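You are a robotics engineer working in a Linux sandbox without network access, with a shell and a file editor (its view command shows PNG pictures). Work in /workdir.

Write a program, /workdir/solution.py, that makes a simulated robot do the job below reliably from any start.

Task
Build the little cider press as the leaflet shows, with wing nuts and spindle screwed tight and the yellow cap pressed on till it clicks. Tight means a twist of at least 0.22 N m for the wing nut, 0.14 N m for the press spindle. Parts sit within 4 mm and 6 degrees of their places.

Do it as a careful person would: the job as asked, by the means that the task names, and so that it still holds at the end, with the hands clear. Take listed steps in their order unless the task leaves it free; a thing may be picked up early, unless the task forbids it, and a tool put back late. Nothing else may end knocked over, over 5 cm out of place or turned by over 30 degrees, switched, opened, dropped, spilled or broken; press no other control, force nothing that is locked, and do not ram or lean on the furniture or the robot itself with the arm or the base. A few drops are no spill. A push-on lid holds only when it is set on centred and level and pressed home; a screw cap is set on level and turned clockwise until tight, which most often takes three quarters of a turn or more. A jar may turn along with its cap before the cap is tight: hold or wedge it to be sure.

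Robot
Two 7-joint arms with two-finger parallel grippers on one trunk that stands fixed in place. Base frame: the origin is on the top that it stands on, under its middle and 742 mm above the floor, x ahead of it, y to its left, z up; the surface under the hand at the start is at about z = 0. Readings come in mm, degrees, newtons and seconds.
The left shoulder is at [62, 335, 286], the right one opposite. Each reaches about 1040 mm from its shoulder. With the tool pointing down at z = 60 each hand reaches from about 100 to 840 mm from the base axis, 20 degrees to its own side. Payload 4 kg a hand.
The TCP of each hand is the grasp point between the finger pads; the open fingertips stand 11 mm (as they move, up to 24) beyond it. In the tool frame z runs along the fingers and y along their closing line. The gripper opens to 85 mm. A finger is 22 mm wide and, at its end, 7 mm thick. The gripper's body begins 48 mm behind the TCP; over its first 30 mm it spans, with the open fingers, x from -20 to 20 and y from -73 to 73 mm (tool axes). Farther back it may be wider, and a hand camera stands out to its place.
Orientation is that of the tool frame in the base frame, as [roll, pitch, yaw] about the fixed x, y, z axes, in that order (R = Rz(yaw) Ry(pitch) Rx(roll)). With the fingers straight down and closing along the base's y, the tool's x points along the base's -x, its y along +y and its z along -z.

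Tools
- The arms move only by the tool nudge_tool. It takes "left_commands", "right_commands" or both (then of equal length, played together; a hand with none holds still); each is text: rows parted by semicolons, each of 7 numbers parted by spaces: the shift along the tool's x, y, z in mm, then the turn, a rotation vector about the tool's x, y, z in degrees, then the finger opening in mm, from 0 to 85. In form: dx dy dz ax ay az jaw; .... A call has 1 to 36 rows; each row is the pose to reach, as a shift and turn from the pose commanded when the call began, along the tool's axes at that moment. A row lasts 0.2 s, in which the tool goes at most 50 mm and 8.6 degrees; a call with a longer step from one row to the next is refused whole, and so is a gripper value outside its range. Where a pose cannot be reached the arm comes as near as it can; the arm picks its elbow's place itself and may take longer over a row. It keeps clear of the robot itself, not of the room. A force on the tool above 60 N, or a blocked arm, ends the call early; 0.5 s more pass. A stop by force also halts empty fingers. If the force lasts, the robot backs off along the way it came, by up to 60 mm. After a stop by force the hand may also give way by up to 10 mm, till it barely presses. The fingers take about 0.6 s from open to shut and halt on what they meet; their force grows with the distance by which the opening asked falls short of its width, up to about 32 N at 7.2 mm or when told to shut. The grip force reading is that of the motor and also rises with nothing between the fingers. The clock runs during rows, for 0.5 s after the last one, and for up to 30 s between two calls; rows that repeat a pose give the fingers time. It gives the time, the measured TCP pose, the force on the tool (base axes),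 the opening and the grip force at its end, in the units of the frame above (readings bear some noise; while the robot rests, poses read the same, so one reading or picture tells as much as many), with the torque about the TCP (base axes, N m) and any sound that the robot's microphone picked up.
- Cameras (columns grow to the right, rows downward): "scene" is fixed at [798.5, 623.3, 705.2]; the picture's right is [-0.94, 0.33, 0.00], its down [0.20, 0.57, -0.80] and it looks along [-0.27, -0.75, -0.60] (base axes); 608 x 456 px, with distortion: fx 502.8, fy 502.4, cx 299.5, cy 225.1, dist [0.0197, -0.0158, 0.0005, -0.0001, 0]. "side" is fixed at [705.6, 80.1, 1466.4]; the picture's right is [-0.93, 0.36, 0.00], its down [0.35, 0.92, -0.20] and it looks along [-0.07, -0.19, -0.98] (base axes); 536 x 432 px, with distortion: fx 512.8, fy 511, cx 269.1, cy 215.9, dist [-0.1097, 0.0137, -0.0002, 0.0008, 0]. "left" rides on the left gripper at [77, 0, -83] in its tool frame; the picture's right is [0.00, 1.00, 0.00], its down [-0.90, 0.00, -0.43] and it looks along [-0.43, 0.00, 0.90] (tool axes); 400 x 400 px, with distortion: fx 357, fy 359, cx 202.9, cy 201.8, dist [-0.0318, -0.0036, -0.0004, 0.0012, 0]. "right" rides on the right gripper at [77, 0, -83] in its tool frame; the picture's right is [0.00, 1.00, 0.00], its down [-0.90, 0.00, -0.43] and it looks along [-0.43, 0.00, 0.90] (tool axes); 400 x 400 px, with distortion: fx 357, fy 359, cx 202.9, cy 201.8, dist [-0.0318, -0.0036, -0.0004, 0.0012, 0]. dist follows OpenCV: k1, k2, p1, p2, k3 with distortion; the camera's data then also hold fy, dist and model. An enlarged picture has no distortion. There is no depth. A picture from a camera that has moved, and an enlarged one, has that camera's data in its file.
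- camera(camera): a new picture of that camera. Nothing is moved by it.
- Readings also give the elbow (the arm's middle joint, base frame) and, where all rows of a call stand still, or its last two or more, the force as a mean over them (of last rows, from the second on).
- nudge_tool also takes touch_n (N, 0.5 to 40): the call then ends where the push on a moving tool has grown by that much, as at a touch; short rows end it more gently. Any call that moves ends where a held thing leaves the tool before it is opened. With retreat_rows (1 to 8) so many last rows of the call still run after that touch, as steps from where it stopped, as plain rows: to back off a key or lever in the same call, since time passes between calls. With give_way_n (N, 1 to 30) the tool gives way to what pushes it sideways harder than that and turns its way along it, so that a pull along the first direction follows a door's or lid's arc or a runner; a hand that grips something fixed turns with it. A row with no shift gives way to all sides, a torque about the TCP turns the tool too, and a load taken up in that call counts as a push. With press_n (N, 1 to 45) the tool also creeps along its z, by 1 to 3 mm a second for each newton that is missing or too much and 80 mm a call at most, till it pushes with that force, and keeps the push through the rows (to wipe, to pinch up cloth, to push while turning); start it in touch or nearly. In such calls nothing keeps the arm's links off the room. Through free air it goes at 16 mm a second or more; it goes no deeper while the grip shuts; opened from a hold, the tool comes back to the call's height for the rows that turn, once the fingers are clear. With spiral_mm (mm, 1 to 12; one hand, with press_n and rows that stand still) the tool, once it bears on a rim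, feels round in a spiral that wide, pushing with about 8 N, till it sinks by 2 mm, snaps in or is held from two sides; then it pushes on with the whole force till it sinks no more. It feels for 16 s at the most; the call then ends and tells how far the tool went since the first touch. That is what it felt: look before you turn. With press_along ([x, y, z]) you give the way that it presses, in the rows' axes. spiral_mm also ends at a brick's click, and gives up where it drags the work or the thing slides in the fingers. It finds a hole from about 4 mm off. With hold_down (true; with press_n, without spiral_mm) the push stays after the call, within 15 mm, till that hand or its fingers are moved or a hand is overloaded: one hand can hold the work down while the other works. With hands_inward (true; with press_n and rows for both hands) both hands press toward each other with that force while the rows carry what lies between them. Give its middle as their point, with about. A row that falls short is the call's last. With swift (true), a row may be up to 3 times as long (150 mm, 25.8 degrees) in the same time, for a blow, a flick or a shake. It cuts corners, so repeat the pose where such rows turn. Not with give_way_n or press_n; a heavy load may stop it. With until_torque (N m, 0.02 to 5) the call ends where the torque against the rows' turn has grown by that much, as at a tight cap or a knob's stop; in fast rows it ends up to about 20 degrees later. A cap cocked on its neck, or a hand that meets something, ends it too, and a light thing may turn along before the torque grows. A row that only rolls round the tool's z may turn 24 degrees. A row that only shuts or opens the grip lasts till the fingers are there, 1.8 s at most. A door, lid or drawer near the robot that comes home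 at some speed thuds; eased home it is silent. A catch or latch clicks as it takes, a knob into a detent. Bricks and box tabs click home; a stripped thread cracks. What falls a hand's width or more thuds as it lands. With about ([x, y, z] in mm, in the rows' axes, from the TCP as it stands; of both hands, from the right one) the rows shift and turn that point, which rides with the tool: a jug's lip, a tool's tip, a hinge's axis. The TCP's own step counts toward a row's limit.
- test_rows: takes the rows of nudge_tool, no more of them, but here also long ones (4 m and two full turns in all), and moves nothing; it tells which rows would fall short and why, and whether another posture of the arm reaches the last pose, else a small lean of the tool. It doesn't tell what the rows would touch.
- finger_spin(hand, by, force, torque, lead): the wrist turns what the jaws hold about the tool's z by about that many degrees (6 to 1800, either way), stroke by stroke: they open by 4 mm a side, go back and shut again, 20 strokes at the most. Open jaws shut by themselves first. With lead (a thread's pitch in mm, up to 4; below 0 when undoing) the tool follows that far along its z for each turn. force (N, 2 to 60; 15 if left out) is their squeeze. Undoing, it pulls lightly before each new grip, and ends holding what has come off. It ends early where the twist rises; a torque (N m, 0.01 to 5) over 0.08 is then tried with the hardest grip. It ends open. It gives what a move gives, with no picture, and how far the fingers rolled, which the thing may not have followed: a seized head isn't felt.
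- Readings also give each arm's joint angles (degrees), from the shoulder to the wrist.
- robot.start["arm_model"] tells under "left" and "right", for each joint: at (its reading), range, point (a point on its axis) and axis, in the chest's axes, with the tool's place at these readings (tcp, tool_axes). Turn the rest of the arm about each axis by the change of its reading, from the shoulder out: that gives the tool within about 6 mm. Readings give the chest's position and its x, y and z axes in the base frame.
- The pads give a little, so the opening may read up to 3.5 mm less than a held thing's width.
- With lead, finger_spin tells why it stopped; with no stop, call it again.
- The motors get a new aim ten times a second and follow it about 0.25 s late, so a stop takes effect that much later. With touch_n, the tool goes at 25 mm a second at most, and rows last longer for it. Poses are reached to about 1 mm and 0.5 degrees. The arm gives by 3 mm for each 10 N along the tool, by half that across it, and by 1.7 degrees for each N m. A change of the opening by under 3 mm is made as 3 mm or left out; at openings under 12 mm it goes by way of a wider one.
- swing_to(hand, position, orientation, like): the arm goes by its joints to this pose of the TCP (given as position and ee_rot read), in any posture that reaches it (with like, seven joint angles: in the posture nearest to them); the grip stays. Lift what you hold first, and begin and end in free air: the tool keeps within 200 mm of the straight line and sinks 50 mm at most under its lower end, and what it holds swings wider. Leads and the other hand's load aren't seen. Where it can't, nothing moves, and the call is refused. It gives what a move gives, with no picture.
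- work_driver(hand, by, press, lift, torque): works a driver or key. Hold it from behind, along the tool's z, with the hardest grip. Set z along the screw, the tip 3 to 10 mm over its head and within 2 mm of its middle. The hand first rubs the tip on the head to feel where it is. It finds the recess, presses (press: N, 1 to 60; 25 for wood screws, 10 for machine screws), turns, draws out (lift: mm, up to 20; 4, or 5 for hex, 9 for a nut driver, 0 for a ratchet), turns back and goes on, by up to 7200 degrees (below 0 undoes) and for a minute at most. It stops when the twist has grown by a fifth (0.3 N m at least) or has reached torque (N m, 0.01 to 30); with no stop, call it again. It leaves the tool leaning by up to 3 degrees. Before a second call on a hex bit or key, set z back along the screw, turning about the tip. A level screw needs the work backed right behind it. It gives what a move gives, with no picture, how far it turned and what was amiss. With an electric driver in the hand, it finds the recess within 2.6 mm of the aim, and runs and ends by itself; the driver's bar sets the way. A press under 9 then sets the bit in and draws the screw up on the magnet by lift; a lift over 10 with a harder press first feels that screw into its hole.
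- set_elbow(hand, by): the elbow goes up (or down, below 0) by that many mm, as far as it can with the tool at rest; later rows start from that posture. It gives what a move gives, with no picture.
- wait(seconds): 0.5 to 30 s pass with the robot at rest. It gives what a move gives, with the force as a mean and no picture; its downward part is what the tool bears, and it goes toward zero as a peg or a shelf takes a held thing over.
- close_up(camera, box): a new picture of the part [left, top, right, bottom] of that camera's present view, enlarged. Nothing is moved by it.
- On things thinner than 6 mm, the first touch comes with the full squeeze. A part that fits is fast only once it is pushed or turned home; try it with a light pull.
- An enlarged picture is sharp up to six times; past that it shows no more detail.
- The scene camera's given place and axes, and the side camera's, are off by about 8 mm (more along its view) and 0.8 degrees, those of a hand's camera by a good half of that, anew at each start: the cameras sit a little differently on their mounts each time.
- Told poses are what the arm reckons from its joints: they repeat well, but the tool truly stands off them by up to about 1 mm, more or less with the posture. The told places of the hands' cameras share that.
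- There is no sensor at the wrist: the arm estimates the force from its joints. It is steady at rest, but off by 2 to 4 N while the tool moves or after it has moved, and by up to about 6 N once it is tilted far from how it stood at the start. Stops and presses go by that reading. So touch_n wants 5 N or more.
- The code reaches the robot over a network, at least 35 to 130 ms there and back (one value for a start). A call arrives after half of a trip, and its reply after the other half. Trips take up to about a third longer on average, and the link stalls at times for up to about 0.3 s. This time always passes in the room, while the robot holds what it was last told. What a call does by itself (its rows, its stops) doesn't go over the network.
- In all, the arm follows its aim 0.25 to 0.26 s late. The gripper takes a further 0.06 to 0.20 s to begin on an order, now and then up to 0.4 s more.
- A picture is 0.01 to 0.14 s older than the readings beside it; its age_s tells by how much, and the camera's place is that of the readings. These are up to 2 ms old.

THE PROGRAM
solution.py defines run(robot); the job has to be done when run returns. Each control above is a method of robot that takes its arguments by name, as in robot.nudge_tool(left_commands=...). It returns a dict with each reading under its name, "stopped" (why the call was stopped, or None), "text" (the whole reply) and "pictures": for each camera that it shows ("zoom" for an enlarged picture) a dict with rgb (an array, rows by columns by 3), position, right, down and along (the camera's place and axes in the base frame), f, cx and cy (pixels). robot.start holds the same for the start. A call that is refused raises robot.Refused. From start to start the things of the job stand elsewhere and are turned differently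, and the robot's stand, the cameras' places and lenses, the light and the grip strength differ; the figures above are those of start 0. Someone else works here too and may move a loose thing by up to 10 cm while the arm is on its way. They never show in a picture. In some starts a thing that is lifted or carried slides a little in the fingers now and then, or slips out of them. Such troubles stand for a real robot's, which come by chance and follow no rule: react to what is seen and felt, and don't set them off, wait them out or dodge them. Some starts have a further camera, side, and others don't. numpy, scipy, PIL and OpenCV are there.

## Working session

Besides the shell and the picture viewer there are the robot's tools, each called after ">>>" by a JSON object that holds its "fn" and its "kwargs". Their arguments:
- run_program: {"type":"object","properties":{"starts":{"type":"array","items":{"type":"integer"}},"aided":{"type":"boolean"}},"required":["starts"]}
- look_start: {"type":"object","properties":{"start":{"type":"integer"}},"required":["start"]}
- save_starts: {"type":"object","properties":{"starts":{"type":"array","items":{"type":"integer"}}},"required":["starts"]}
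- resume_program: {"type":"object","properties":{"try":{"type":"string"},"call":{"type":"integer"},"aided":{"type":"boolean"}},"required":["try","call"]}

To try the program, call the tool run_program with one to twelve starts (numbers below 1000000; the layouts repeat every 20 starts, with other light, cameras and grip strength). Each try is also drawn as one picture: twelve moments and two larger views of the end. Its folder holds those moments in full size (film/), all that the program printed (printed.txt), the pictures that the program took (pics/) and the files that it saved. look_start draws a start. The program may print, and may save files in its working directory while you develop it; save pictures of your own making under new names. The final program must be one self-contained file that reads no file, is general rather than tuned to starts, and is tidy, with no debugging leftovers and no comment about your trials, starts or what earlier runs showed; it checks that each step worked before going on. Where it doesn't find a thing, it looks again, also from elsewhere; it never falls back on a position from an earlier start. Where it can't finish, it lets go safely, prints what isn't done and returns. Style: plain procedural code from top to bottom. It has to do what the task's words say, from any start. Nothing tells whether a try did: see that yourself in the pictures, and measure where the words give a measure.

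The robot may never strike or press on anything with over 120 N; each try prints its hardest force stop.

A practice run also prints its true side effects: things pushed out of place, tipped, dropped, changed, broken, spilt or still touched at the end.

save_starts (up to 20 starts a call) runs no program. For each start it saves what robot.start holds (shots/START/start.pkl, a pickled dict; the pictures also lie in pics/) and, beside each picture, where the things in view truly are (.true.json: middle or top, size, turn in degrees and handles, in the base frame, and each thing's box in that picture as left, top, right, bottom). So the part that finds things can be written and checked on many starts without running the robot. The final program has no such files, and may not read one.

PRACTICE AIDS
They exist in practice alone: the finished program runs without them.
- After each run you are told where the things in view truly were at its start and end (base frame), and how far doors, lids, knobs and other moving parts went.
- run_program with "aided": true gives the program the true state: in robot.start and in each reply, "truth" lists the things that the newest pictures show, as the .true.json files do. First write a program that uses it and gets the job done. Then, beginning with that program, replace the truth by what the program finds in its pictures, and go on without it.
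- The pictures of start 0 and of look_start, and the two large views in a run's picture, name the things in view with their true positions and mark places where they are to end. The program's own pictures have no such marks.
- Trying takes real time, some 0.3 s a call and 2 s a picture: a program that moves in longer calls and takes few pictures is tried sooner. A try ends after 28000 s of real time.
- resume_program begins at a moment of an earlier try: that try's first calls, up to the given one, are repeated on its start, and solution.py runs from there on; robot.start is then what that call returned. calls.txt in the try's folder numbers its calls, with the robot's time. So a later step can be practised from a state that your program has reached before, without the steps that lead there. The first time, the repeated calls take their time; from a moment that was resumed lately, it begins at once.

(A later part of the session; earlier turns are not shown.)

```bash
cd /workdir; for d in runs/02[4-9]_*; do grep "pin_down" $d/log.txt | grep -v None | sed "s|^|$(basename $d|sed s/_start/_/) |" | sed 's/, array.*)) v.*best/ best/; s/ raw.*//' | awk '{$3="";$4="";print}' | cut -c1-80; done | grep -v "^029_47 [2-7]" | grep -v "^029_50 [4-7][0-9][0-9]   plate" | paste - - ; cat runs/02[4-9]_*/log.txt | grep -c " let_go [a-z]* in press"
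```

```text
024_18 562   nut ([-306, 153, 23, 0] best 0.78	024_19 848   cap ([-220, 50, 20, 0] best 0.94
024_9 219   stave ([248, 172, 64, 0] best 0.70	024_9 437   block ([-337, -25, 40, 0] best 0.86
025_8 25   roll<spin_down left 4 [ 431.4 70.2 228. -125.5 0.2 -180. ] e [ 0.1 0.	025_8 30   roll<spin_down left 8 [ 431.5 70.7 227.2 -126.1 0.1 -179.7] e [-0.4 0
025_8 35   roll<spin_down left 8 [ 431.6 70.7 225.7 -126. 0.2 -179.7] e [-0.4 0.	025_8 40   roll<spin_down left 8 [ 431.8 70.9 224.8 -126.2 0.2 -179.7] e [-0.7 0
025_8 45   roll<spin_down left 8 [ 432. 70.9 224.2 -126. 0. -179.8] e [-0.9 -0. 	025_8 50   roll<spin_down left 8 [ 431.6 70.1 223.2 -125.8 0. -179.8] e [ 0.3 -0
025_8 55   roll<spin_down left 8 [ 431.8 70.8 222.4 -125.8 0.1 -179.7] e [-0.6 -	025_8 60   roll<spin_down left 8 [ 431.9 70.9 221.4 -125.6 0.1 -179.8] e [-0.7 0
025_8 65   roll<spin_down left 8 [ 431.8 71.1 220.5 -125.8 0.2 -179.9] e [-1. 0.	025_8 70   roll<spin_down left 8 [ 431.7 71. 219.7 -125.7 0.1 -179.9] e [-0.7 0.
025_8 75   roll<spin_down left 8 [ 431.6 70.5 218.6 -125.9 0.1 -179.6] e [-0.2 0	025_8 80   roll<spin_down left 8 [ 431.7 70.9 217.7 -125.7 0. -179.7] e [-0.6 0.
025_8 85   roll<spin_down left 8 [ 431.6 70.6 218. -60.7 0.1 -179.9] e [ -0.4 -0	025_8 127   roll<spin_down left 4 [431.9 70.4 217.2 -51.8 -0.2 179.7] e [ -0.4 -
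025_8 169   roll<spin_down left 4 [ 432. 71. 218.1 -125.3 0.1 -180. ] e [-0.9 0.	025_8 212   roll<spin_down left 4 [ 431.4 70.6 218.4 -125.3 -0.1 -179.8] e [-0.2
025_8 255   roll<spin_down left 4 [ 431.5 70.8 217.6 -66.4 -0.1 -179.8] e [ -0.5	025_8 297   roll<spin_down left 4 [ 431.5 70.4 217.3 -49.7 0.2 -179.8] e [ -0.1 
026_8 25   roll<spin_down left 4 [ 430.9 70. 227.6 -125.6 0.1 180. ] e [ 0.6 0.3	026_8 30   roll<spin_down left 8 [ 431.5 70.7 226.2 -126. 0.1 -179.7] e [-0.3 0.
026_8 35   roll<spin_down left 8 [ 431.5 70.7 226.7 26. 0. -179.6] e [ -0.2 0.2 	026_8 44   roll<spin_down left 7 [ 431.5 70.7 225.2 -125.9 0.2 -179.7] e [-0.3 0
026_8 49   roll<spin_down left 8 [ 432.2 71.2 224.3 -125.6 0.2 -179.8] e [-1.3 -	026_8 54   roll<spin_down left 8 [ 431.5 70.6 224. -126.1 0.1 -179.7] e [-0.3 0.
026_8 59   roll<spin_down left 8 [ 431.7 70.8 222.8 -125.9 0.2 -179.7] e [-0.6 0	026_8 64   roll<spin_down left 8 [ 431.6 70.6 221.8 -125.9 0. -179.6] e [-0.2 0.
026_8 69   roll<spin_down left 8 [ 431.6 70.7 221.5 -125.7 0. -179.8] e [-0.4 0.	026_8 74   roll<spin_down left 8 [ 431.3 70.2 220.3 -125.9 0.1 -179.6] e [ 0.3 0
026_8 79   roll<spin_down left 8 [ 432. 71. 219.7 -125.6 0.4 -179.6] e [-1. 0.1 	026_8 84   roll<spin_down left 8 [ 431.5 70.7 218.4 -126. 0. -179.7] e [-0.3 0.1
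026_8 89   roll<spin_down left 8 [ 431.2 70. 217.5 -125.5 0.1 -179.8] e [ 0.5 -0	026_8 94   roll<spin_down left 8 [431.6 70.8 217.4 -41.9 0.2 180. ] e [ -0.5 0.3
027_20 453   roll<spin_down right 8 [454.9 -37. 223. -53.1 0.2 180. ] e [-0.1 1.	027_20 458   roll<spin_down right 8 [454.8 -36.5 222.2 -52.8 -0.1 180. ] e [-0.7
027_20 463   roll<spin_down right 8 [454.7 -36.7 221.6 -53.2 -0.1 180. ] e [-0.6	027_20 468   roll<spin_down right 8 [ 455. -36.9 220.8 -52.7 0. -179.9] e [-0.3 
027_20 473   roll<spin_down right 8 [ 455.2 -37.3 220.2 -52.9 -0.2 -180. ] e [ 0	027_20 478   roll<spin_down right 8 [455.2 -36.8 219.9 -53. -0.2 179.9] e [-0.1 
027_20 483   roll<spin_down right 8 [455.1 -36.4 219.1 -53.1 0.1 180. ] e [-0.6 	027_20 488   roll<spin_down right 8 [455.2 -36.8 217.7 -53.4 -0.4 179.9] e [-0.2
027_20 493   roll<spin_down right 8 [455.2 -36.9 217.1 -53. 0. 180. ] e [-0.1 0.	027_20 498   roll<spin_down right 8 [455. -36.9 216.1 -53.1 -0.4 179.9] e [-0.2 
027_20 503   roll<spin_down right 8 [ 455.1 -37. 216.1 -53.1 0.1 -179.8] e [ 0. 	027_20 508   roll<spin_down right 8 [ 454.8 -36.4 215.8 -50.1 0. -179.9] e [-0.5
027_20 557   roll<spin_down right 4 [ 454.8 -253.6 225.8 -78.2 0. 180. ] e [ 0.9	027_20 562   roll<spin_down right 8 [ 454.8 -253.2 224.7 -78.2 -0.2 -179.8] e [0
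027_20 567   roll<spin_down right 8 [ 454.9 -252.9 224.3 -78.1 -0.2 -180. ] e [ 	027_20 572   roll<spin_down right 8 [ 454.9 -252.7 223. -78.6 -0.2 180. ] e [-0.
027_20 577   roll<spin_down right 8 [ 454.8 -252.9 222.5 -78.3 -0.2 -179.8] e [0	027_20 582   roll<spin_down right 8 [ 455. -252.7 221.8 -78.4 -0.1 -179.9] e [0.
027_20 587   roll<spin_down right 8 [ 455. -253.2 221.2 -78.3 -0.1 -179.8] e [0.	027_20 592   roll<spin_down right 8 [ 454.9 -253.3 221.4 -78.6 -0.2 -179.7] e [0
027_20 597   roll<spin_down right 8 [ 455. -253.1 220.4 -78.6 -0.2 -179.8] e [0.	027_20 602   roll<spin_down right 8 [ 454.8 -252.8 219.4 -78.5 -0.1 180. ] e [ 0
027_20 607   roll<spin_down right 8 [ 455.1 -252.5 218.2 -78.5 -0.1 -179.8] e [-	027_20 612   roll<spin_down right 8 [ 454.7 -252.8 217.6 -78.4 0. -179.8] e [0.2
027_20 617   roll<spin_down right 8 [ 454.6 -252.3 217.4 -38.9 0.1 179.9] e [ -0	027_20 663   roll<spin_down right 7 [ 455.7 -146. 227.6 -64.6 -0.2 -179.9] e [-0
027_20 668   roll<spin_down right 8 [ 454.8 -144.3 225. -64.4 0.2 -179.8] e [-2.	027_20 673   roll<spin_down right 8 [ 455.7 -146. 224.7 83.7 -0.1 179.7] e [ -0.
027_20 682   roll<spin_down right 7 [ 455.1 -144.9 223.9 -64.4 0.3 -179.9] e [-1	027_20 687   roll<spin_down right 8 [ 455.1 -144.4 222.8 -64.7 0.4 -179.9] e [-1
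027_20 692   roll<spin_down right 8 [ 454.7 -144.3 222.1 -64.4 0.4 -179.8] e [-2	027_20 697   roll<spin_down right 8 [ 455.1 -144.6 220.9 -64.4 0.1 -179.8] e [-1
027_20 702   roll<spin_down right 8 [ 454.9 -144.3 220.4 -64.4 0.2 -179.9] e [-2	027_20 707   roll<spin_down right 8 [ 455.3 -144.6 220.2 -64.7 0.3 -179.8] e [-1
027_20 712   roll<spin_down right 8 [ 455. -144.7 219.2 -64.4 0.2 -179.8] e [-1.	027_20 717   roll<spin_down right 8 [ 455. -144. 217.8 -64.4 0.2 -179.9] e [-2.4
027_20 722   roll<spin_down right 8 [ 455.2 -144.8 217.8 -64.5 0.3 -179.7] e [-1	027_20 727   roll<spin_down right 8 [ 454.9 -144.3 216.7 -64.4 0.4 -179.9] e [-2
027_20 770   roll<spin_down right 4 [ 455.6 -145.9 216.9 -60.1 0.1 -179.9] e [-0	027_21 409   block ([-313, -58, 40, 0] best 0.81
027_21 484   roll<spin_down right 7 [ 454.1 -36.2 225.7 -52.9 -0.1 -179.8] e [ 0	027_21 489   roll<spin_down right 8 [ 454.4 -36.4 225. -52.8 -0.2 -179.9] e [ 0.
027_21 494   roll<spin_down right 8 [ 453.7 -35.6 224.5 -52.8 -0.1 -179.9] e [-0	027_21 499   roll<spin_down right 8 [ 454.6 -36.3 223.4 -53. -0.1 -179.9] e [ 0.
027_21 504   roll<spin_down right 8 [ 454. -36.1 222.4 -53. -0.2 -179.9] e [-0. 	027_21 509   roll<spin_down right 8 [ 454.4 -36.4 221.6 -53.1 -0.1 -179.9] e [ 0
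027_21 514   roll<spin_down right 8 [454.3 -36.5 220.9 -52.5 0. 180. ] e [ 0.5 -	027_21 519   roll<spin_down right 8 [ 454.6 -36.6 220. -52.7 0.2 -179.9] e [ 0.8
027_21 524   roll<spin_down right 8 [ 454.1 -36.2 219.9 -52.9 -0.1 -179.8] e [ 0	027_21 529   roll<spin_down right 8 [ 454.2 -36.4 219.5 -53. 0.2 -179.8] e [ 0.4
027_21 534   roll<spin_down right 8 [ 454.2 -36.7 217.8 -53. 0.2 -179.7] e [ 0.7	027_21 539   roll<spin_down right 8 [ 453.9 -36.3 217.1 -52.9 0.1 -179.9] e [ 0.
027_21 544   roll<spin_down right 8 [ 454.1 -35.9 216.9 34.3 0.1 -179.7] e [ -0.	027_21 592   roll<spin_down right 4 [ 454.4 -251.3 226. -78.1 0.2 -179.6] e [-0.
027_21 597   roll<spin_down right 8 [ 454.7 -251.8 225.2 -78.2 0. -179.8] e [-0.	027_21 602   roll<spin_down right 8 [ 454.7 -251.3 224.1 -78.2 0. -179.9] e [-0.
027_21 607   roll<spin_down right 8 [ 454.2 -250.4 223.6 -78.1 0.1 -179.7] e [-1	027_21 612   roll<spin_down right 8 [ 454.6 -252. 222.1 -78.2 0. -179.8] e [ 0.1
027_21 617   roll<spin_down right 8 [ 454.6 -251.9 221.5 -78.4 0. -179.8] e [-0.	027_21 622   roll<spin_down right 8 [ 454.6 -251.6 220.4 -78.4 0.1 -179.9] e [-0
027_21 627   roll<spin_down right 8 [ 454.6 -252.2 219.8 -78.2 0. -179.9] e [ 0.	027_21 632   roll<spin_down right 8 [ 454.6 -251.6 218.7 -78.2 0.1 180. ] e [-0.
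027_21 637   roll<spin_down right 8 [ 454.4 -252.4 218.5 -78.4 0.1 -179.7] e [ 0	027_21 642   roll<spin_down right 8 [ 454.5 -251.8 217.8 -78.6 0. -179.9] e [-0.
027_21 647   roll<spin_down right 8 [ 454.4 -252. 217.6 -78.6 -0.1 -179.8] e [-0	027_21 652   roll<spin_down right 8 [ 453.7 -251.2 216.6 -46.4 0.3 -179.7] e [ -
027_21 698   roll<spin_down right 7 [ 453.8 -143.1 228.9 -64.1 0.1 -179.9] e [-1	027_21 703   roll<spin_down right 8 [ 454. -143.5 227.5 -64.1 0.1 -179.8] e [-0.
027_21 708   roll<spin_down right 8 [ 453.8 -143.1 226.4 -64.1 0. -179.7] e [-1.	027_21 713   roll<spin_down right 8 [ 453.9 -143.1 225.5 -64.3 -0.1 -179.8] e [-
027_21 718   roll<spin_down right 8 [ 453.8 -143.1 224.9 -64. 0.1 -179.8] e [-1.	027_21 723   roll<spin_down right 8 [ 454. -143.2 223.6 -64.1 0.1 -179.8] e [-1.
027_21 728   roll<spin_down right 8 [ 453.9 -143.3 222.8 -64.3 0. -179.8] e [-1.	027_21 733   roll<spin_down right 8 [ 454.1 -143.3 221.8 -64.1 -0.1 -179.8] e [-
027_21 738   roll<spin_down right 8 [ 454. -143.4 220.8 -63.9 0. -179.8] e [-0.8	027_21 743   roll<spin_down right 8 [ 453.9 -143.6 220.1 -64.2 0.1 -179.8] e [-0
027_21 748   roll<spin_down right 8 [ 454. -143.2 219.2 -63.9 0.2 180. ] e [-1. 	027_21 753   roll<spin_down right 8 [ 454. -143.6 217.8 -64.3 -0.1 -179.8] e [-0
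027_21 758   roll<spin_down right 8 [ 453.9 -143.8 218.1 59.1 0.2 -179.7] e [ -0	027_22 384   plate ([-199, -45, 41, 0] best 0.80
027_22 439   block ([-330, -11, 40, 0] best 0.88	027_22 513   roll<spin_down left 5 [ 405. 13.1 224.3 -133.6 0. -179.9] e [-0.8 -
027_22 518   roll<spin_down left 8 [ 405.4 13.3 223.5 -133.4 -0.1 -180. ] e [-1.	027_22 523   roll<spin_down left 8 [ 405.4 13.6 223.6 -133.2 0.3 -179.8] e [-1.5
027_22 528   roll<spin_down left 8 [ 405.2 13.3 221.9 -133.2 0.2 -179.9] e [-1. 	027_22 533   roll<spin_down left 8 [ 405.4 13.2 221.3 -133.2 0.1 -179.8] e [-1.1
027_22 538   roll<spin_down left 8 [ 405.3 13.2 220.7 -133.4 0.3 -180. ] e [-1.1	027_22 543   roll<spin_down left 8 [ 405.3 13.2 219.8 -132.9 0.1 -179.8] e [-1.1
027_22 548   roll<spin_down left 8 [ 405. 13. 218.9 -133.7 -0.1 -180. ] e [-0.5 	027_22 553   roll<spin_down left 8 [ 405. 13.1 218. -133.1 0. -179.9] e [-0.7 0.
027_22 558   roll<spin_down left 8 [ 405.5 13.3 217.9 -133.2 0.1 -179.9] e [-1.3	027_22 563   roll<spin_down left 8 [ 405.4 13.3 217.4 -133.4 0. -179.8] e [-1.2 
027_22 568   roll<spin_down left 8 [ 405.5 13.7 215.7 -133.2 0.2 -179.8] e [-1.6	027_22 573   roll<spin_down left 8 [ 404.7 13.2 216.1 -68.5 -0.1 -179.9] e [ -0.
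027_22 633   nut ([-220, -29, 23, 0] best 0.83	027_22 659   roll<spin_down right 5 [ 404.7 -203.4 224.7 -69.1 0.1 -179.9] e [-0
027_22 664   roll<spin_down right 8 [ 404.4 -202.7 224.3 -68.7 0.2 -179.8] e [-0	027_22 669   roll<spin_down right 8 [ 404.7 -202.7 222.9 -69.1 0.1 -179.9] e [-0
027_22 674   roll<spin_down right 8 [ 404.5 -202.9 222.8 -69.3 0.4 -179.8] e [-1	027_22 679   roll<spin_down right 8 [ 404.7 -202.6 221.9 -69.3 0.1 179.9] e [-1.
027_22 684   roll<spin_down right 8 [ 404.5 -203.1 221.1 -69.1 0.1 -179.9] e [-0	027_22 689   roll<spin_down right 8 [ 404.6 -202.4 220.3 -68.9 0.1 -179.9] e [-1
027_22 694   roll<spin_down right 8 [ 404.8 -203.1 219.6 -69.1 0. 180. ] e [-0.4	027_22 699   roll<spin_down right 8 [ 404.7 -202.8 218.9 -68.9 0.1 180. ] e [-0.
027_22 704   roll<spin_down right 8 [ 404.7 -203.5 218.4 -68.9 0.1 -179.9] e [ 0	027_22 709   roll<spin_down right 8 [ 404.6 -202.7 217. -68.9 0.3 -179.9] e [-1.
027_22 714   roll<spin_down right 8 [ 404.5 -202.9 216.5 -68.9 0.1 -179.9] e [-0	027_22 719   roll<spin_down right 8 [ 404.7 -203.3 216.3 -7.2 0.1 -179.9] e [ -0
027_22 769   roll<spin_down right 7 [ 404.5 -95.9 228.3 -55.3 0.4 -179.8] e [-0.	027_22 774   roll<spin_down right 8 [ 404.3 -95.6 227.1 -55.3 0.2 -179.9] e [-1.
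027_22 779   roll<spin_down right 8 [ 404.2 -95.9 226.1 -55.4 0.1 -179.8] e [-0.	027_22 784   roll<spin_down right 8 [404. -95.3 225.7 -55.2 0.3 179.9] e [-1.4 -
027_22 789   roll<spin_down right 8 [ 403.9 -95.3 224.3 -55. 0.3 -179.9] e [-1.5	027_22 794   roll<spin_down right 8 [ 404.1 -95.8 223.5 -55.1 0.1 -179.9] e [-1.
027_22 799   roll<spin_down right 8 [ 403.9 -95.4 222.4 -55. 0.3 -179.9] e [-1.7	027_22 804   roll<spin_down right 8 [ 403.7 -95.3 222.3 -55.2 0.3 -179.9] e [-1.
027_22 809   roll<spin_down right 8 [ 404.3 -96.3 220.8 -55.1 0.2 -179.8] e [-0.	027_22 814   roll<spin_down right 8 [ 404.2 -96. 219.6 -55.3 0.1 -179.9] e [-0.8
027_22 819   roll<spin_down right 8 [ 404.2 -95.9 219. -55.2 0.3 -179.9] e [-1. 	027_22 824   roll<spin_down right 8 [404. -95.8 218.9 -54.8 0.3 180. ] e [-1.2 -
027_22 829   roll<spin_down right 8 [ 404.4 -95.8 218. 91.3 -0.3 -179.7] e [ -1.	027_23 451   roll<spin_down left 2 [ 507.3 145.9 225.7 -113.1 0.1 180. ] e [ 0.1
027_23 456   roll<spin_down left 8 [ 507.4 146.5 226. -113.3 0.2 -179.8] e [-0.6	027_23 461   roll<spin_down left 8 [ 507.4 146.1 225. -113.1 0. -180. ] e [ 0. -
027_23 466   roll<spin_down left 8 [ 507.6 146.5 224.1 -113.2 0.1 -179.9] e [-0.	027_23 471   roll<spin_down left 8 [ 507.7 146.5 223.3 -113.4 0.2 -179.8] e [-0.
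027_23 476   roll<spin_down left 8 [ 507.4 146.4 222.6 -113. 0.2 -179.8] e [-0.4	027_23 481   roll<spin_down left 8 [ 507.6 146.7 221.9 -113.2 0.2 -179.9] e [-0.
027_23 486   roll<spin_down left 8 [ 507.5 146.4 221.1 -113.2 0.2 180. ] e [-0.4	027_23 491   roll<spin_down left 8 [ 507.4 146.2 220.6 -113.1 0. -180. ] e [-0.2
027_23 496   roll<spin_down left 8 [ 507.4 146.2 219.9 -113.5 0.1 -179.9] e [-0.	027_23 501   roll<spin_down left 8 [ 507.6 146.5 219.2 -113.1 0. -180. ] e [-0.5
027_23 506   roll<spin_down left 8 [ 507.7 146.9 218.3 -113.1 0. 179.9] e [-1. -	027_23 511   roll<spin_down left 8 [ 507.9 147.3 217.7 -112.7 0.2 -179.9] e [-1.
027_23 516   roll<spin_down left 8 [507.2 146.5 217.1 59.9 0.1 179.8] e [ -0.4 -	027_23 565   roll<spin_down right 8 [ 355.1 -6.3 224.3 -41.7 0. -179.6] e [-0.3 
027_23 570   roll<spin_down right 8 [ 355. -5.9 223.8 -41.9 0.2 -179.7] e [-0.6 	027_23 575   roll<spin_down right 8 [ 354.2 -5.3 223. -41.4 0.1 -179.7] e [-1.6 
027_23 580   roll<spin_down right 8 [ 355.1 -6.4 221.4 -42. 0.1 -179.8] e [-0.2 	027_23 585   roll<spin_down right 8 [ 355. -6.2 220.7 -42. 0.2 -179.9] e [-0.4 -
027_23 590   roll<spin_down right 8 [ 354.9 -6. 220.3 -41.8 0.1 -179.6] e [-0.6 	027_23 595   roll<spin_down right 8 [ 354.9 -6.1 219.7 -41.7 0. -179.6] e [-0.4 
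027_23 600   roll<spin_down right 8 [ 354.6 -5.5 218.8 -41.5 0. -179.9] e [-1.3 	027_23 605   roll<spin_down right 8 [ 354.3 -5.6 218.4 -41.3 0.1 -179.7] e [-1.5
027_23 610   roll<spin_down right 8 [ 354.6 -6. 217. -41.3 0.2 -179.8] e [-0.9 0	027_23 615   roll<spin_down right 8 [354.6 -5.6 216.3 -41.7 0.1 179.9] e [-1.3 -
027_23 620   roll<spin_down right 8 [354.9 -6.2 216.3 -42. 0. 180. ] e [-0.4 0.1	027_23 679   roll<spin_down left 4 [ 430.9 70.2 227.6 -125.7 0.1 -179.7] e [-0.2
027_23 684   roll<spin_down left 8 [ 431. 70.8 227.4 -125.8 0. -179.6] e [-0.6 -	027_23 689   roll<spin_down left 8 [ 431.8 71.7 226.2 -125.6 0.3 -179.6] e [-2.2
027_23 694   roll<spin_down left 8 [ 431.7 71.2 225.3 -125.7 0.4 -179.7] e [-1.5	027_23 699   roll<spin_down left 8 [ 431.3 71.3 224.3 -125.8 0.2 -179.7] e [-1.3
027_23 704   roll<spin_down left 8 [ 431.3 70.9 222.9 -126.1 0.1 -179.6] e [-0.9	027_23 709   roll<spin_down left 8 [ 431.3 71. 222.7 -125.9 0.2 -179.6] e [-1.1 
< truncated lines 96-539 >
...ft 8 [ 507.6 146.9 224.6 -113. 0. -180. ] e [ 0.2 	029_48 623   roll<spin_down left 8 [ 508. 147.5 224. -113.2 -0.3 -179.9] e [-0.6
029_48 628   roll<spin_down left 8 [ 507.7 147. 222.8 -113. 0.1 -180. ] e [ 0.1 	029_48 633   roll<spin_down left 8 [ 507.8 147. 222.6 -112.9 0.1 -179.9] e [ 0. 
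029_48 638   roll<spin_down left 8 [ 507.9 147.3 221.5 -113.1 0.1 -180. ] e [-0.	029_48 643   roll<spin_down left 8 [ 507.8 147. 220.7 -113.3 0.2 -179.9] e [-0. 
029_48 648   roll<spin_down left 8 [ 507.8 147.4 220.3 -113. 0.2 -179.8] e [-0.3	029_48 653   roll<spin_down left 8 [ 508.2 147.5 218.9 -113. 0.1 180. ] e [-0.7 
029_48 658   roll<spin_down left 8 [ 507.6 146.9 218.5 -113.2 0. -179.7] e [ 0.3	029_48 663   roll<spin_down left 8 [ 507.8 147.1 217.5 -113.2 0.2 -180. ] e [ 0.
029_48 668   roll<spin_down left 8 [ 508. 147.3 217. -113.2 0.2 -180. ] e [-0.3 	029_48 673   roll<spin_down left 8 [ 508.1 147.8 216.1 -113. 0.1 179.9] e [-0.8 
029_48 678   roll<spin_down left 8 [ 507.9 147.5 216.3 47.6 -0.1 -179.9] e [ -0.	029_48 729   nut ([-335, 154, 23, 0] best 0.81
029_48 763   roll<spin_down right 8 [ 354.7 -5.4 225.4 -41.8 0.1 -179.5] e [-0.4	029_48 768   roll<spin_down right 8 [ 354.2 -5.1 224.2 -41.7 0.1 -179.7] e [-1.1
029_48 773   roll<spin_down right 8 [ 353.5 -4.2 224.2 -41.6 0.3 -179.7] e [-2.3	029_48 778   roll<spin_down right 8 [ 354.9 -5.5 222.7 -41.9 0. -179.8] e [-0.1 
029_48 783   roll<spin_down right 8 [ 354.3 -4.9 222.1 -42. 0.2 -179.7] e [-1.2 	029_48 788   roll<spin_down right 8 [ 355. -5.5 221.1 -42.2 -0. -179.7] e [-0. -
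029_48 793   roll<spin_down right 8 [ 354.7 -5.4 220.3 -42. 0.2 -179.7] e [-0.4 	029_48 798   roll<spin_down right 8 [ 354.7 -5. 219.3 -42. 0.1 -179.7] e [-0.7 -
029_48 803   roll<spin_down right 8 [ 354.5 -5.2 218. -41.9 0. -179.9] e [-0.6 -	029_48 808   roll<spin_down right 8 [ 354.1 -5.1 218.5 -41.6 0.1 -179.7] e [-1. 
029_48 813   roll<spin_down right 8 [ 354.3 -5. 217.2 -41.8 0.3 -179.9] e [-1. -	029_48 818   roll<spin_down right 8 [ 354.5 -4.8 216.6 -41.6 0.2 -179.9] e [-1. 
029_48 823   roll<spin_down right 8 [ 354.6 -6. 217.2 80.1 -0.2 -179.8] e [ -0.1	029_48 873   roll<spin_down left 8 [ 432. 70.8 227.2 -125.6 0.2 -179.9] e [-0.2 
029_48 878   roll<spin_down left 8 [ 431.8 70.7 226. -125.7 0.1 -179.7] e [ 0.2 	029_48 883   roll<spin_down left 8 [ 432. 70.9 225.5 -125.9 0.2 -179.8] e [-0.3 
029_48 888   roll<spin_down left 8 [ 432. 70.9 224.5 -125.9 0. -179.8] e [-0.1 -	029_48 893   roll<spin_down left 8 [ 432.1 70.9 223.6 -125.5 0.1 -179.8] e [-0.3
029_48 898   roll<spin_down left 8 [ 431.9 70.9 222.2 -125.6 0. -179.7] e [-0.4 	029_48 903   roll<spin_down left 8 [ 432.2 71.2 221.6 -125.5 0.2 -179.8] e [-0.8
029_48 908   roll<spin_down left 8 [ 432. 70.9 220.9 -125.6 0.1 -179.8] e [-0.3 	029_48 913   roll<spin_down left 8 [ 431.7 70.6 220.3 -125.7 0.1 -179.8] e [ 0.2
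029_48 918   roll<spin_down left 8 [ 431.9 70.8 219.3 -125.9 0.2 -179.7] e [-0.2	029_48 923   roll<spin_down left 8 [ 432.2 71.1 218.5 -125.7 0.1 -179.7] e [-0.6
029_48 928   roll<spin_down left 8 [ 432.1 71.2 217.9 -125.6 0. -179.7] e [-0.7 	029_48 933   roll<spin_down left 8 [ 432.8 71.3 217.4 37.3 -0.3 -179.8] e [ -1. 
029_49 207   stave ([8, -48, 64, 90] best 0.75	029_49 253   stave ([-320, 110, 18, 90] best 0.75
029_49 411   stave ([294, 166, 86, 0] best 0.65	029_49 527   plate ([-231, -44, 41, 0] best 0.79
029_49 583   block ([-362, -58, 40, 0] best 0.86	029_49 665   nut ([-208, 8, 23, 0] best 0.81
029_49 694   roll<spin_down right 3 [ 454.7 -37.1 225.5 -52.6 0.2 -179.8] e [-0.	029_49 704   roll<spin_down right 8 [ 454.5 -37.3 224.1 -52.8 0.2 -179.8] e [-0.
029_49 709   roll<spin_down right 8 [ 454.4 -36.7 223.6 -53.2 0.1 -179.8] e [-0.	029_49 714   roll<spin_down right 8 [ 454.7 -36.8 223. -52.9 -0.1 -179.9] e [-0.
029_49 719   roll<spin_down right 8 [ 455.1 -37.6 221.4 -52.9 0.1 -179.8] e [ 0.	029_49 720   set_jaw<spin_down right 2 [ 455.2 -37.5 220.2 -53. -0.1 -179.9] e [
029_49 724   roll<spin_down right 8 [454.6 -37.2 220.9 -52.9 0.1 180. ] e [-0.2 	029_49 729   roll<spin_down right 8 [454.5 -36.9 220.3 -52.6 0. 180. ] e [-0.6 0
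029_49 734   roll<spin_down right 8 [454.5 -36.4 219.5 -52.9 0. 180. ] e [-1.1 -	029_49 739   roll<spin_down right 8 [454.6 -36.9 219.3 -53. -0.1 180. ] e [-0.6 
029_49 744   roll<spin_down right 8 [ 454.7 -37.2 218.6 -52.7 0.1 -179.9] e [-0.	029_49 749   roll<spin_down right 8 [454.8 -37.3 217.6 -52.7 -0.1 179.9] e [ 0.1
029_49 754   roll<spin_down right 8 [ 454.5 -36.9 216.6 -53.2 0.1 -179.8] e [-0.	029_49 759   roll<spin_down right 8 [454.1 -36.6 216.6 -35.4 0.3 180. ] e [ -1. 
029_49 822   nut ([221, -12, 23, 0] best 0.81	029_49 847   roll<spin_down right 4 [ 454.7 -252.9 224.5 -78.1 -0.1 -179.9] e [-
029_49 852   roll<spin_down right 8 [ 454.6 -252.8 223.7 -78.6 -0.1 -179.9] e [-	029_49 857   roll<spin_down right 8 [ 454.5 -252.5 222.8 -78.3 0.2 -179.8] e [-0
029_49 862   roll<spin_down right 8 [ 454.6 -252.9 223. -78.6 0. -179.8] e [-0.2	029_49 867   roll<spin_down right 8 [ 454.8 -252.7 221.9 -78.4 0. -179.8] e [-0.
029_49 872   roll<spin_down right 8 [ 454.5 -252.9 220.7 -78.4 -0.1 -179.7] e [-	029_49 877   roll<spin_down right 8 [ 454.6 -252.7 219.8 -78.6 0. -179.8] e [-0.
029_49 882   roll<spin_down right 8 [ 454.3 -252.6 219.2 -78.4 0. -179.7] e [-0.	029_49 887   roll<spin_down right 8 [ 454.6 -252.3 218.5 -78.2 -0.1 -179.8] e [-
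029_49 892   roll<spin_down right 8 [ 454.4 -253. 218.1 -78.3 -0.1 -179.7] e [0.	029_49 897   roll<spin_down right 8 [ 454.5 -252.7 217.1 -78.3 0. -179.8] e [-0.
029_49 902   roll<spin_down right 8 [ 454.1 -252.7 217.4 -78.3 0. -179.6] e [-0.	029_49 907   roll<spin_down right 8 [ 454. -252.6 216.5 -38. 0.2 -179.8] e [ -0.
029_49 953   roll<spin_down right 7 [ 454.6 -145.1 226.4 -64.1 0.3 -179.9] e [ 0	029_49 963   roll<spin_down right 4 [ 454.5 -144.9 225.5 -64. 0.2 179.9] e [-0. 
029_49 968   roll<spin_down right 8 [ 454.8 -145.2 225.2 -64.3 0.1 -179.9] e [ 0	029_49 973   roll<spin_down right 8 [ 454.7 -145.3 223.6 -64.5 0.1 -179.8] e [ 0
029_49 978   roll<spin_down right 8 [ 454.4 -144.5 222.9 -64.2 0.2 -180. ] e [-0	029_49 983   roll<spin_down right 8 [ 454.5 -144.8 222.4 -64.5 0.1 -179.8] e [-0
029_49 988   roll<spin_down right 8 [ 454.7 -145.3 221.1 -64.7 0.1 -179.8] e [ 0	029_49 993   roll<spin_down right 8 [ 454.7 -145.2 220.3 -64.5 0. -179.9] e [0.4
029_49 998   roll<spin_down right 8 [ 454.4 -144.7 219.5 -64.2 0.1 -179.8] e [-0	029_49 1003   roll<spin_down right 8 [ 454.6 -145.1 219.1 -64.5 0. -179.7] e [0.
029_49 1008   roll<spin_down right 8 [ 454.4 -145. 217.4 -64.2 0.1 -179.8] e [ 0	029_49 1013   roll<spin_down right 8 [ 454.3 -144.7 216.5 -64.5 0. -179.9] e [-0
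029_49 1018   roll<spin_down right 8 [ 455.3 -144.7 217.7 3.4 -0.1 -179.7] e [ 0	029_50 244   stave ([293, 102, 64, 0] best 0.66
029_51 261   stave ([70, -137, 13, 86] best 0.76	029_51 297   stave ([179, -71, 19, 90] best 0.63
029_51 421   stave ([383, 104, 64, 0] best 0.68	029_51 525   plate ([2, -1, 127, 171] best 0.53
029_51 551   plate ([1, -1, 126, 173] best 0.49	029_51 607   plate ([0, 0, 125, 172] best 0.47
029_51 643   plate ([-3, -1, 127, 170] best 0.52	029_51 670   plate ([-1, -1, 125, 172] best 0.47
029_51 696   plate ([-2, 0, 128, 171] best 0.50	029_51 772   plate ([-201, -159, 38, 8] best 0.83
029_51 844   block ([219, -8, 40, 179] best 0.81	029_51 879   block ([218, -11, 46, 90] best 0.79
029_51 916   block ([219, -12, 40, 180] best 0.84	029_51 950   block ([218, -10, 46, 90] best 0.76
029_51 987   block ([218, -12, 40, 179] best 0.76	029_51 1021   block ([219, -11, 46, 90] best 0.72
029_51 1055   block ([217, -11, 40, 180] best 0.79	029_51 1089   block ([219, -11, 46, 90] best 0.78
029_51 1123   block ([218, -10, 40, 0] best 0.81	029_51 1166   block ([223, -9, 40, 180] best 0.86
029_51 1206   block ([220, -12, 40, 0] best 0.87	029_51 1248   block ([205, -19, 40, 0] best 0.85
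029_51 1289   block ([196, -24, 40, 0] best 0.84	029_52 199   stave ([-16, 28, 112, 0] best 0.78
029_52 318   stave ([156, 119, 31, 89] best 0.68	029_52 365   stave ([-160, -29, 27, 90] best 0.69
029_52 627   roll<spin_down right 7 [ 454.4 -36.7 226.6 -52.9 0.1 -179.8] e [ 0.	029_52 632   roll<spin_down right 8 [454.2 -36.2 225.5 -52.9 -0.1 180. ] e [-0.4
029_52 637   roll<spin_down right 8 [ 454.6 -37. 225.2 -53.3 -0.3 -179.9] e [ 0.	029_52 642   roll<spin_down right 8 [ 454.9 -37.3 223.9 -53.2 -0.2 -179.8] e [ 1
029_52 647   roll<spin_down right 8 [ 454.6 -37.1 223.1 -53.2 0. -179.8] e [ 0.7	029_52 652   roll<spin_down right 8 [ 454.6 -37.1 222.5 -52.9 0.2 -179.8] e [ 0.
029_52 657   roll<spin_down right 8 [ 454.5 -37.2 221.9 -53.1 0.2 -179.8] e [ 0.	029_52 662   roll<spin_down right 8 [ 454.6 -37.1 220.8 -53. 0.2 -179.9] e [ 0.7
029_52 667   roll<spin_down right 8 [454.2 -36.3 220.1 -53. -0.2 180. ] e [-0.3 	029_52 672   roll<spin_down right 8 [ 454.2 -36.2 219.8 -53.2 -0.2 -179.9] e [-0
029_52 677   roll<spin_down right 8 [ 453.8 -35.8 218.4 -52.6 -0.2 -179.9] e [-0	029_52 682   roll<spin_down right 8 [ 454.6 -37.4 217.6 -52.8 -0.1 -179.9] e [0.
029_52 687   roll<spin_down right 8 [ 454.3 -36.8 217.3 42.6 -0.2 -179.6] e [ 0.	029_52 746   nut ([-348, 150, 23, 0] best 0.70
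029_52 773   roll<spin_down right 9 [ 454.4 -252.7 224.4 -78. 0. -179.6] e [ 0.2	029_52 778   roll<spin_down right 8 [ 454.2 -252.1 224.5 -78.4 0.1 -179.6] e [-0
029_52 783   roll<spin_down right 8 [ 454.5 -252.1 223.4 -78.2 0.1 -179.6] e [-0	029_52 788   roll<spin_down right 8 [ 454.2 -251.4 223.5 -78.1 0.1 -179.6] e [-1
029_52 793   roll<spin_down right 8 [ 454. -252.3 222. -78.4 0. -179.6] e [-0.3 	029_52 798   roll<spin_down right 8 [ 453.9 -252.4 221.1 -78.3 0.1 -179.8] e [-0
029_52 803   roll<spin_down right 8 [ 453.9 -252.6 220.6 -78.5 -0.1 -179.6] e [0	029_52 808   roll<spin_down right 8 [ 454.2 -252.4 220.4 -78.2 -0.2 -179.9] e [-
029_52 813   roll<spin_down right 8 [ 453.8 -252.1 219.1 -78.2 0.1 -179.8] e [-0	029_52 818   roll<spin_down right 8 [ 453.8 -251.8 218.7 -78.4 0.1 -179.8] e [-1
029_52 823   roll<spin_down right 8 [ 453.8 -252.1 217.6 -78.4 0.1 -179.7] e [-0	029_52 828   roll<spin_down right 8 [ 453.8 -252.4 216.5 -78.5 0. -179.7] e [-0.
029_52 833   roll<spin_down right 8 [ 453.7 -252.5 216.6 78.9 0.1 -179.9] e [ -0	029_52 884   roll<spin_down right 7 [ 453.7 -143.7 226.9 -64.2 -0.2 -179.8] e [-
029_52 889   roll<spin_down right 8 [ 453.9 -143.3 226.1 -64. 0. -179.8] e [-0.8	029_52 894   roll<spin_down right 8 [ 453.8 -143.6 225.5 -64.1 0.1 -179.8] e [-0
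029_52 899   roll<spin_down right 8 [ 454.3 -144.3 225.3 -64.4 0.1 -179.8] e [ 0	029_52 904   roll<spin_down right 8 [ 454. -143.5 223.9 -64.5 -0.3 -179.8] e [-0
029_52 909   roll<spin_down right 8 [ 453.9 -143.2 223. -64.1 -0.2 -179.8] e [-0	029_52 914   roll<spin_down right 8 [ 453.9 -143.2 222.4 -64. -0.1 -179.8] e [-0
029_52 919   roll<spin_down right 8 [ 454.2 -143.8 221.3 -64.2 -0.1 -179.8] e [-	029_52 924   roll<spin_down right 8 [ 454.1 -143.7 220.3 -64.2 0. -179.6] e [-0.
029_52 929   roll<spin_down right 8 [ 454. -144.1 219.8 -64.5 -0.2 -179.6] e [ 0	029_52 934   roll<spin_down right 8 [ 454.1 -143.9 218.6 -64.1 0. -179.6] e [ 0.
029_52 939   roll<spin_down right 8 [ 453.7 -143.5 217.8 -64.1 0. -179.5] e [-0.	029_52 944   roll<spin_down right 8 [ 453.6 -144.3 217.6 71.6 0. 179.9] e [ 0.1 
029_53 263   stave ([293, 171, 64, 0] best 0.71	029_53 335   stave ([93, -69, 52, 75] best 0.88
029_53 372   stave ([180, -70, 19, 90] best 0.70	029_53 524   block ([-281, -72, 40, 0] best 0.89
029_53 555   block ([-278, -65, 40, 0] best 0.91	029_53 615   beam ([1, 159, 22, 0] best 1.01
029_53 664   roll<spin_down left 3 [ 507.5 146.7 224.5 -113.3 -0.1 179.9] e [ 0.	029_53 669   roll<spin_down left 8 [ 507.7 147.3 223.5 -113.3 -0.2 -179.9] e [-0
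029_53 674   roll<spin_down left 8 [ 507.8 147.3 223. -113.2 -0.1 -179.9] e [-0.	029_53 679   roll<spin_down left 8 [ 507.5 147.6 223.2 -113.1 0. -179.9] e [-0.5
029_53 684   roll<spin_down left 8 [ 507.8 147.7 221.8 -113.1 -0.3 -179.8] e [-0	029_53 689   roll<spin_down left 8 [ 507.6 147.3 220.8 -113. 0.2 -179.9] e [-0.2
029_53 694   roll<spin_down left 8 [ 507.6 147.4 220.6 -112.7 0.1 -179.9] e [-0.	029_53 699   roll<spin_down left 8 [ 507.5 147. 219.2 -113.1 0.2 -179.9] e [ 0.5
029_53 704   roll<spin_down left 8 [ 507.7 147.2 218.2 -113. 0.2 -180. ] e [-0.1	029_53 709   roll<spin_down left 8 [ 507.7 147.5 217.5 -113. 0.1 -179.9] e [-0.5
029_53 714   roll<spin_down left 8 [ 507.7 147.6 217.6 -112.9 0.2 -179.9] e [-0.	029_53 719   roll<spin_down left 8 [ 507.4 146.7 215.4 -113.2 0. -179.8] e [0.7 
029_53 724   roll<spin_down left 8 [ 507.6 147. 216.6 -79.5 0.2 -179.9] e [ 0. 0	029_53 778   nut ([-350, 150, 23, 0] best 0.85
029_53 807   nut ([-350, 150, 23, 0] best 0.82	029_53 833   roll<spin_down right 9 [ 354.9 -5.5 224.4 -42. 0. -179.9] e [-0.4 0
029_53 838   roll<spin_down right 8 [ 354.9 -5.5 223.4 -41.6 0.2 -179.9] e [-0.5	029_53 843   roll<spin_down right 8 [ 354.7 -5.3 223.4 -41.9 0.2 -179.9] e [-0.8
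029_53 848   roll<spin_down right 8 [ 354.9 -5.4 221.9 -42.1 0. -179.9] e [-0.6 	029_53 853   roll<spin_down right 8 [ 354.8 -5.2 221.2 -41.9 0. -179.9] e [-0.6 
029_53 858   roll<spin_down right 8 [ 355.2 -5.5 220.6 -42.1 0. -179.8] e [-0.2 	029_53 863   roll<spin_down right 8 [ 354.7 -5.2 219.9 -42.2 0.1 -179.7] e [-0.9
029_53 868   roll<spin_down right 8 [ 354.8 -5.2 218.9 -42.1 0. -179.9] e [-0.7 	029_53 873   roll<spin_down right 8 [ 354.9 -5.3 218. -42.1 0. -179.8] e [-0.7 -
029_53 878   roll<spin_down right 8 [ 354.8 -5.1 216.9 -41.7 -0.1 -180. ] e [-0.	029_53 883   roll<spin_down right 8 [ 354.9 -5.5 216.3 -41.9 0.2 -179.8] e [-0.3
029_53 888   roll<spin_down right 8 [354.1 -4.8 216.7 -41.6 0. 180. ] e [-1.5 -0	029_53 893   roll<spin_down right 8 [ 355.4 -6.2 216.8 117.8 -0.1 -179.9] e [ 0.
029_53 948   spindle ([-201, 151, 60, 0] best 0.65	029_53 973   roll<spin_down left 4 [ 431.7 71.5 227.4 -125.7 0.3 180. ] e [-0.3 
029_53 978   roll<spin_down left 8 [ 431.4 71.2 226.5 -125.6 0. -179.8] e [-0. 0	029_53 983   roll<spin_down left 8 [ 431.3 70.9 224.8 -125.3 -0.2 -179.9] e [ 0.
029_53 988   roll<spin_down left 8 [ 431.5 71.4 224.1 -126. 0. -179.9] e [-0.2 0	029_53 993   roll<spin_down left 8 [ 431.4 70.8 223. -125.7 0. -179.8] e [ 0.5 0
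029_53 998   roll<spin_down left 8 [ 431.6 71.1 222. -125.4 0. -179.9] e [-0. 0.	029_53 1003   roll<spin_down left 8 [ 431.5 71.1 221.7 -125.9 0.2 -179.8] e [ 0.
029_53 1008   roll<spin_down left 8 [ 431.2 70.8 220.9 -126.2 0.1 -179.7] e [ 0.	029_53 1013   roll<spin_down left 8 [ 431.3 71. 219.6 -125.9 0.2 -179.7] e [ 0.4
029_53 1018   roll<spin_down left 8 [ 431.4 71. 219.1 -125.5 0.2 -179.7] e [ 0.3	029_53 1023   roll<spin_down left 8 [ 431.4 70.8 217.6 -125.9 0.1 -179.8] e [ 0.
029_53 1028   roll<spin_down left 8 [ 431.4 71. 216.9 -125.8 0.1 -179.7] e [ 0.2	029_53 1033   roll<spin_down left 8 [ 431.3 71.3 216.3 -39.9 0.3 -179.9] e [ 0.1
770
```

```bash
cd /workdir; awk '$1>=205 && $1<=240' runs/029_start51/log.txt | grep -v "swing" | cut -c1-220; echo; awk '$1>=280 && $1<=312' runs/029_start53/log.txt | grep -v "swing" | cut -c1-220; echo;  awk '$1>=318 && $1<=345' runs/029_start52/log.txt | grep -v "swing" | cut -c1-220; echo;  awk '$1>=783 && $1<=802' runs/029_start49/log.txt | grep -v "swing" | cut -c1-220
```

```text
 205  357.6 let_go stave in press frame [ -48.6   35.5   50.8 -126.2    0.1   -0.2]
 209  361.0 locate right stave [ 0.  -0.1 -0.3 -0.3  0.1  0.3] v[52] q0.70 0.70 0.70 
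 209  361.0 ===== stave real 743
 209  361.0 plan stave 12 goals right w30/46 grip [  -0.    -0.   116.6  -90.     0.  -180. ] tool [ 299.1 -208.9  128.6   45.6    0.   180. ] joints [41.0, 44.3, -5.3, 56.6, 3.4, 80.0, -36.9] 
 212  366.0 inspect right stave [ 298.4 -209.1   12.   134.8    0.    -0. ] d [ 0.4  0.6 -0.  -0.   0.  -0.9] v[53] q0.68 0.68 0.30 
 216  369.6 inspect right stave [ 297.9 -209.5   12.   134.8    0.    -0. ] d [ 0.   0.6 -0.  -0.   0.   0. ] v[54] q0.85 0.85 0.37 
 222  380.9 measure_hold right stave w 29.9 d [ 5.1  0.1 -6.1  0.2 -1.5  0.2] free [ 5.1  0.1 -6.1  0.2 -1.5  0.2] v[55] q0.82 0.94 0.95 0.90 0.71 0.71 
 225  384.8   send feel<insert right 6 [ 383.3   96.9  175.   -27.3    1.7 -179.9] e [-0.3 -0.  -6.7 -0.1 -0.1 -0.1] F [ 0.5 -2.5  1.3] T [0.39 0.1  0.15] w 29.9 stopped in row 6 (right hand): touch  
 225  384.8 let_go stave in press frame [  18.7  -56.8   52.2 -161.9    0.1    0.2]
 229  388.1 locate right stave None v[56] q0.03 0.03 0.02 
 238  403.3 locate right stave None v[57, 58, 59] q0.05 0.05 0.03 
 238  403.3 ## Trying again: the stave is not home.
 238  403.3 ===== stave real 819

 282  479.2 locate right stave [ 0.5  0.1  0.6 -0.1 -0.4 -1.1] v[69] q0.75 0.74 0.74 
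 282  479.2 ===== stave real 1007
 282  479.2 plan stave 8 goals right w30/46 grip [ -0.    0.  116.6  90.    0.  180. ] tool [ 264.9 -242.7  128.6   46.4    0.   180. ] joints [37.5, 39.2, -7.3, 66.7, 4.9, 74.6, -71.5] 
 285  484.6 inspect right stave [ 265.1 -242.6   12.   -45.    -0.    -0. ] d [ 0.   0.2 -0.  -0.  -0.  -1.4] v[70] q0.70 0.70 0.03 
 289  488.2 inspect right stave [ 265.  -242.7   12.   -45.    -0.    -0. ] d [ 0.  -0.2 -0.   0.  -0.   0. ] v[71] q0.83 0.83 0.30 
 295  499.6 measure_hold right stave w 30.0 d [ 4.   0.2 -8.9  0.3 -0.9 -0.1] free [ 4.   0.2 -8.9  0.3 -0.9 -0.1] v[72] q0.32 0.81 0.90 0.84 0.90 0.83 
 298  503.4   send feel<insert right 6 [ 377.    62.4  177.3    9.2    0.8 -179.8] e [ 0.7 -0.5 -9.  -0.  -0.  -0. ] F [ 0.  -1.1  1.8] T [-0.05 -0.08 -0.04] w 30.0 stopped in row 6 (right hand): touch  
 298  503.4 let_go stave in press frame [ 47.7 -35.2  52.5  54.1  -0.1   0.1]
 302  506.7 locate right stave None v[73] q-0.12 -0.15 -0.12 
 311  522.5 locate right stave None v[74, 75, 76] q0.02 0.02 0.02 
 311  522.5 ## Trying again: the stave is not home.
 311  522.5 ===== stave real 1076

 318  664.1 pin_down stave ([156, 119, 31, 89], array([ 554.1, -251.2,   30. ,  -61.7,   89.5,    6.8])) v[87, 88, 89] best 0.68 raw 0.68 cpu 3
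 318  664.1 search stave [200. -20.   0.] True missing 0 cpu 23
 318  664.1 plan stave 14 goals right w12/28 grip [-16.1   0.   74.  180.   56.  180. ] tool [ 565.4 -279.9   46.4  -68.5  -34.5 -179.9] joints [-23.2, 45.9, -45.7, 81.8, 27.7, 66.9, 93.9] 
 322  678.1 inspect right stave [ 592.5 -348.5   29.7  -99.3   89.6  149.2] d [ 1.3 -0.1  0.5 -0.  -0.2  0.3] v[90] q0.96 0.96 0.39 
 326  682.9 inspect right stave [ 592.3 -347.2   29.8 -115.1   89.7  133.4] d [ 0.8 -0.3  1.3  0.  -0.1 -0. ] v[91] q0.70 0.66 0.43 
 332  693.3 measure_hold right stave w 12.0 d [-0.1  0.5 -0.2  0.3 -0.  -0.3] free [-5.3  0.7 -8.4  0.8  7.5 -0.2] v[92] q0.57 0.49 0.51 0.50 0.52 0.49 
 334  695.9   send feel<insert right 8 [ 503.2 -105.6  133.5  -36.4   55.8  179.7] e [-20.6   0.1 -15.   -0.    0.1   0.1] F [ 2.8 -0.4  1.7] T [0.14 0.19 0.05] w 12.0 stopped in row 5 (right hand): touch  
 337  698.5 measure_hold right stave w 12.0 d [ 1.6  0.1 -4.9  0.2 -1.5 -0.3] free [ 1.6  0.1 -4.9  0.2 -1.5 -0.3] v[93] q0.65 0.53 0.51 0.48 0.75 0.77 
 337  698.5 ## Trying again: the stave cannot be set in as it lies in the fingers.
 337  698.5 plan stave 112 goals right w12/21 grip [-16.1   0.   74.  180.   56.  180. ] tool [ 402.9   15.6   43.1   -0.1  -34.  -180. ] joints [4.3, 64.4, -5.2, 54.5, -31.9, 104.1, -40.2] 
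 337  698.5 resting_place [-160, -30, 27, 90] 
 340  711.9   send feel<set_down right 13 [ 403.5   15.    47.9    0.5  -32.6 -179.7] e [ 14.5  -0.  -20.7   0.1   0.    0.1] F [ 1.9 -0.1  4.8] T [0.   0.67 0.02] w 12.0 stopped in row 9 (right hand): touch  
 340  711.9 let_go stave in press frame [-160.1   23.5   25.8  156.6   89.9 -113.4]
 342  714.4 ===== stave real 1376

 783 1524.0 locate right nut [  0.6   0.1  -0.9   0.2  -0.4 160.3] v[169] q0.87 0.87 0.86 0.86 0.36 0.37 0.34 
 783 1524.0 ===== nut real 2862
 783 1524.0 plan nut 12 goals right w20/44 grip [ -5.3   0.   29.    0.  -16.  180. ] tool [605.8 199.8  41.   89.4 -16.  180. ] joints [64.2, 31.2, 46.8, 79.2, -22.4, 79.2, 79.8] 
 786 1529.5 inspect right nut [605.  205.   12.   89.5  -0.   -0. ] d [-0.1  0.9 -0.  -0.  -0.   0. ] v[170] q0.97 0.97 0.12 0.98 0.98 0.50 0.34 0.34 0.33 
 791 1535.3 inspect right nut [605.  205.2  12.   90.8  -0.   -0. ] d [ 0.2 -0.  -0.  -0.  -0.   1.3] v[171] q0.78 0.78 0.05 0.78 0.78 0.39 0.30 0.33 0.33 
 797 1548.3 measure_hold FAILED v[172] q0.33 0.33 0.32 0.30 0.32 0.21
 797 1548.3 ## Trying again: the nut lies askew in the fingers.
 797 1548.3 plan nut 12 goals right w20/44 grip [  0.   -0.   26.7 180.    0.  180. ] tool [ 444.9 -365.    38.7 -120.1    0.   180. ] joints [64.8, 10.6, 69.3, 115.7, -24.8, 49.3, 47.5] 
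 797 1548.3 resting_place [220, -11, 23, 0] 
 799 1555.2   send feel<set_down right 13 [ 441.4 -370.2   41.    59.7  -16.1  180. ] e [  6.8  -0.1 -25.4  -0.    0.1   0.1] F [-2.7 -0.5 -2.1] T [-0.16 -0.47 -0.17] w 19.7 stopped in row 9 (right hand): touch  
 799 1555.2 let_go nut in press frame [220.2 -10.6  11.8 149.8  -0.1   0. ]
 801 1557.7 ===== nut real 2909
```

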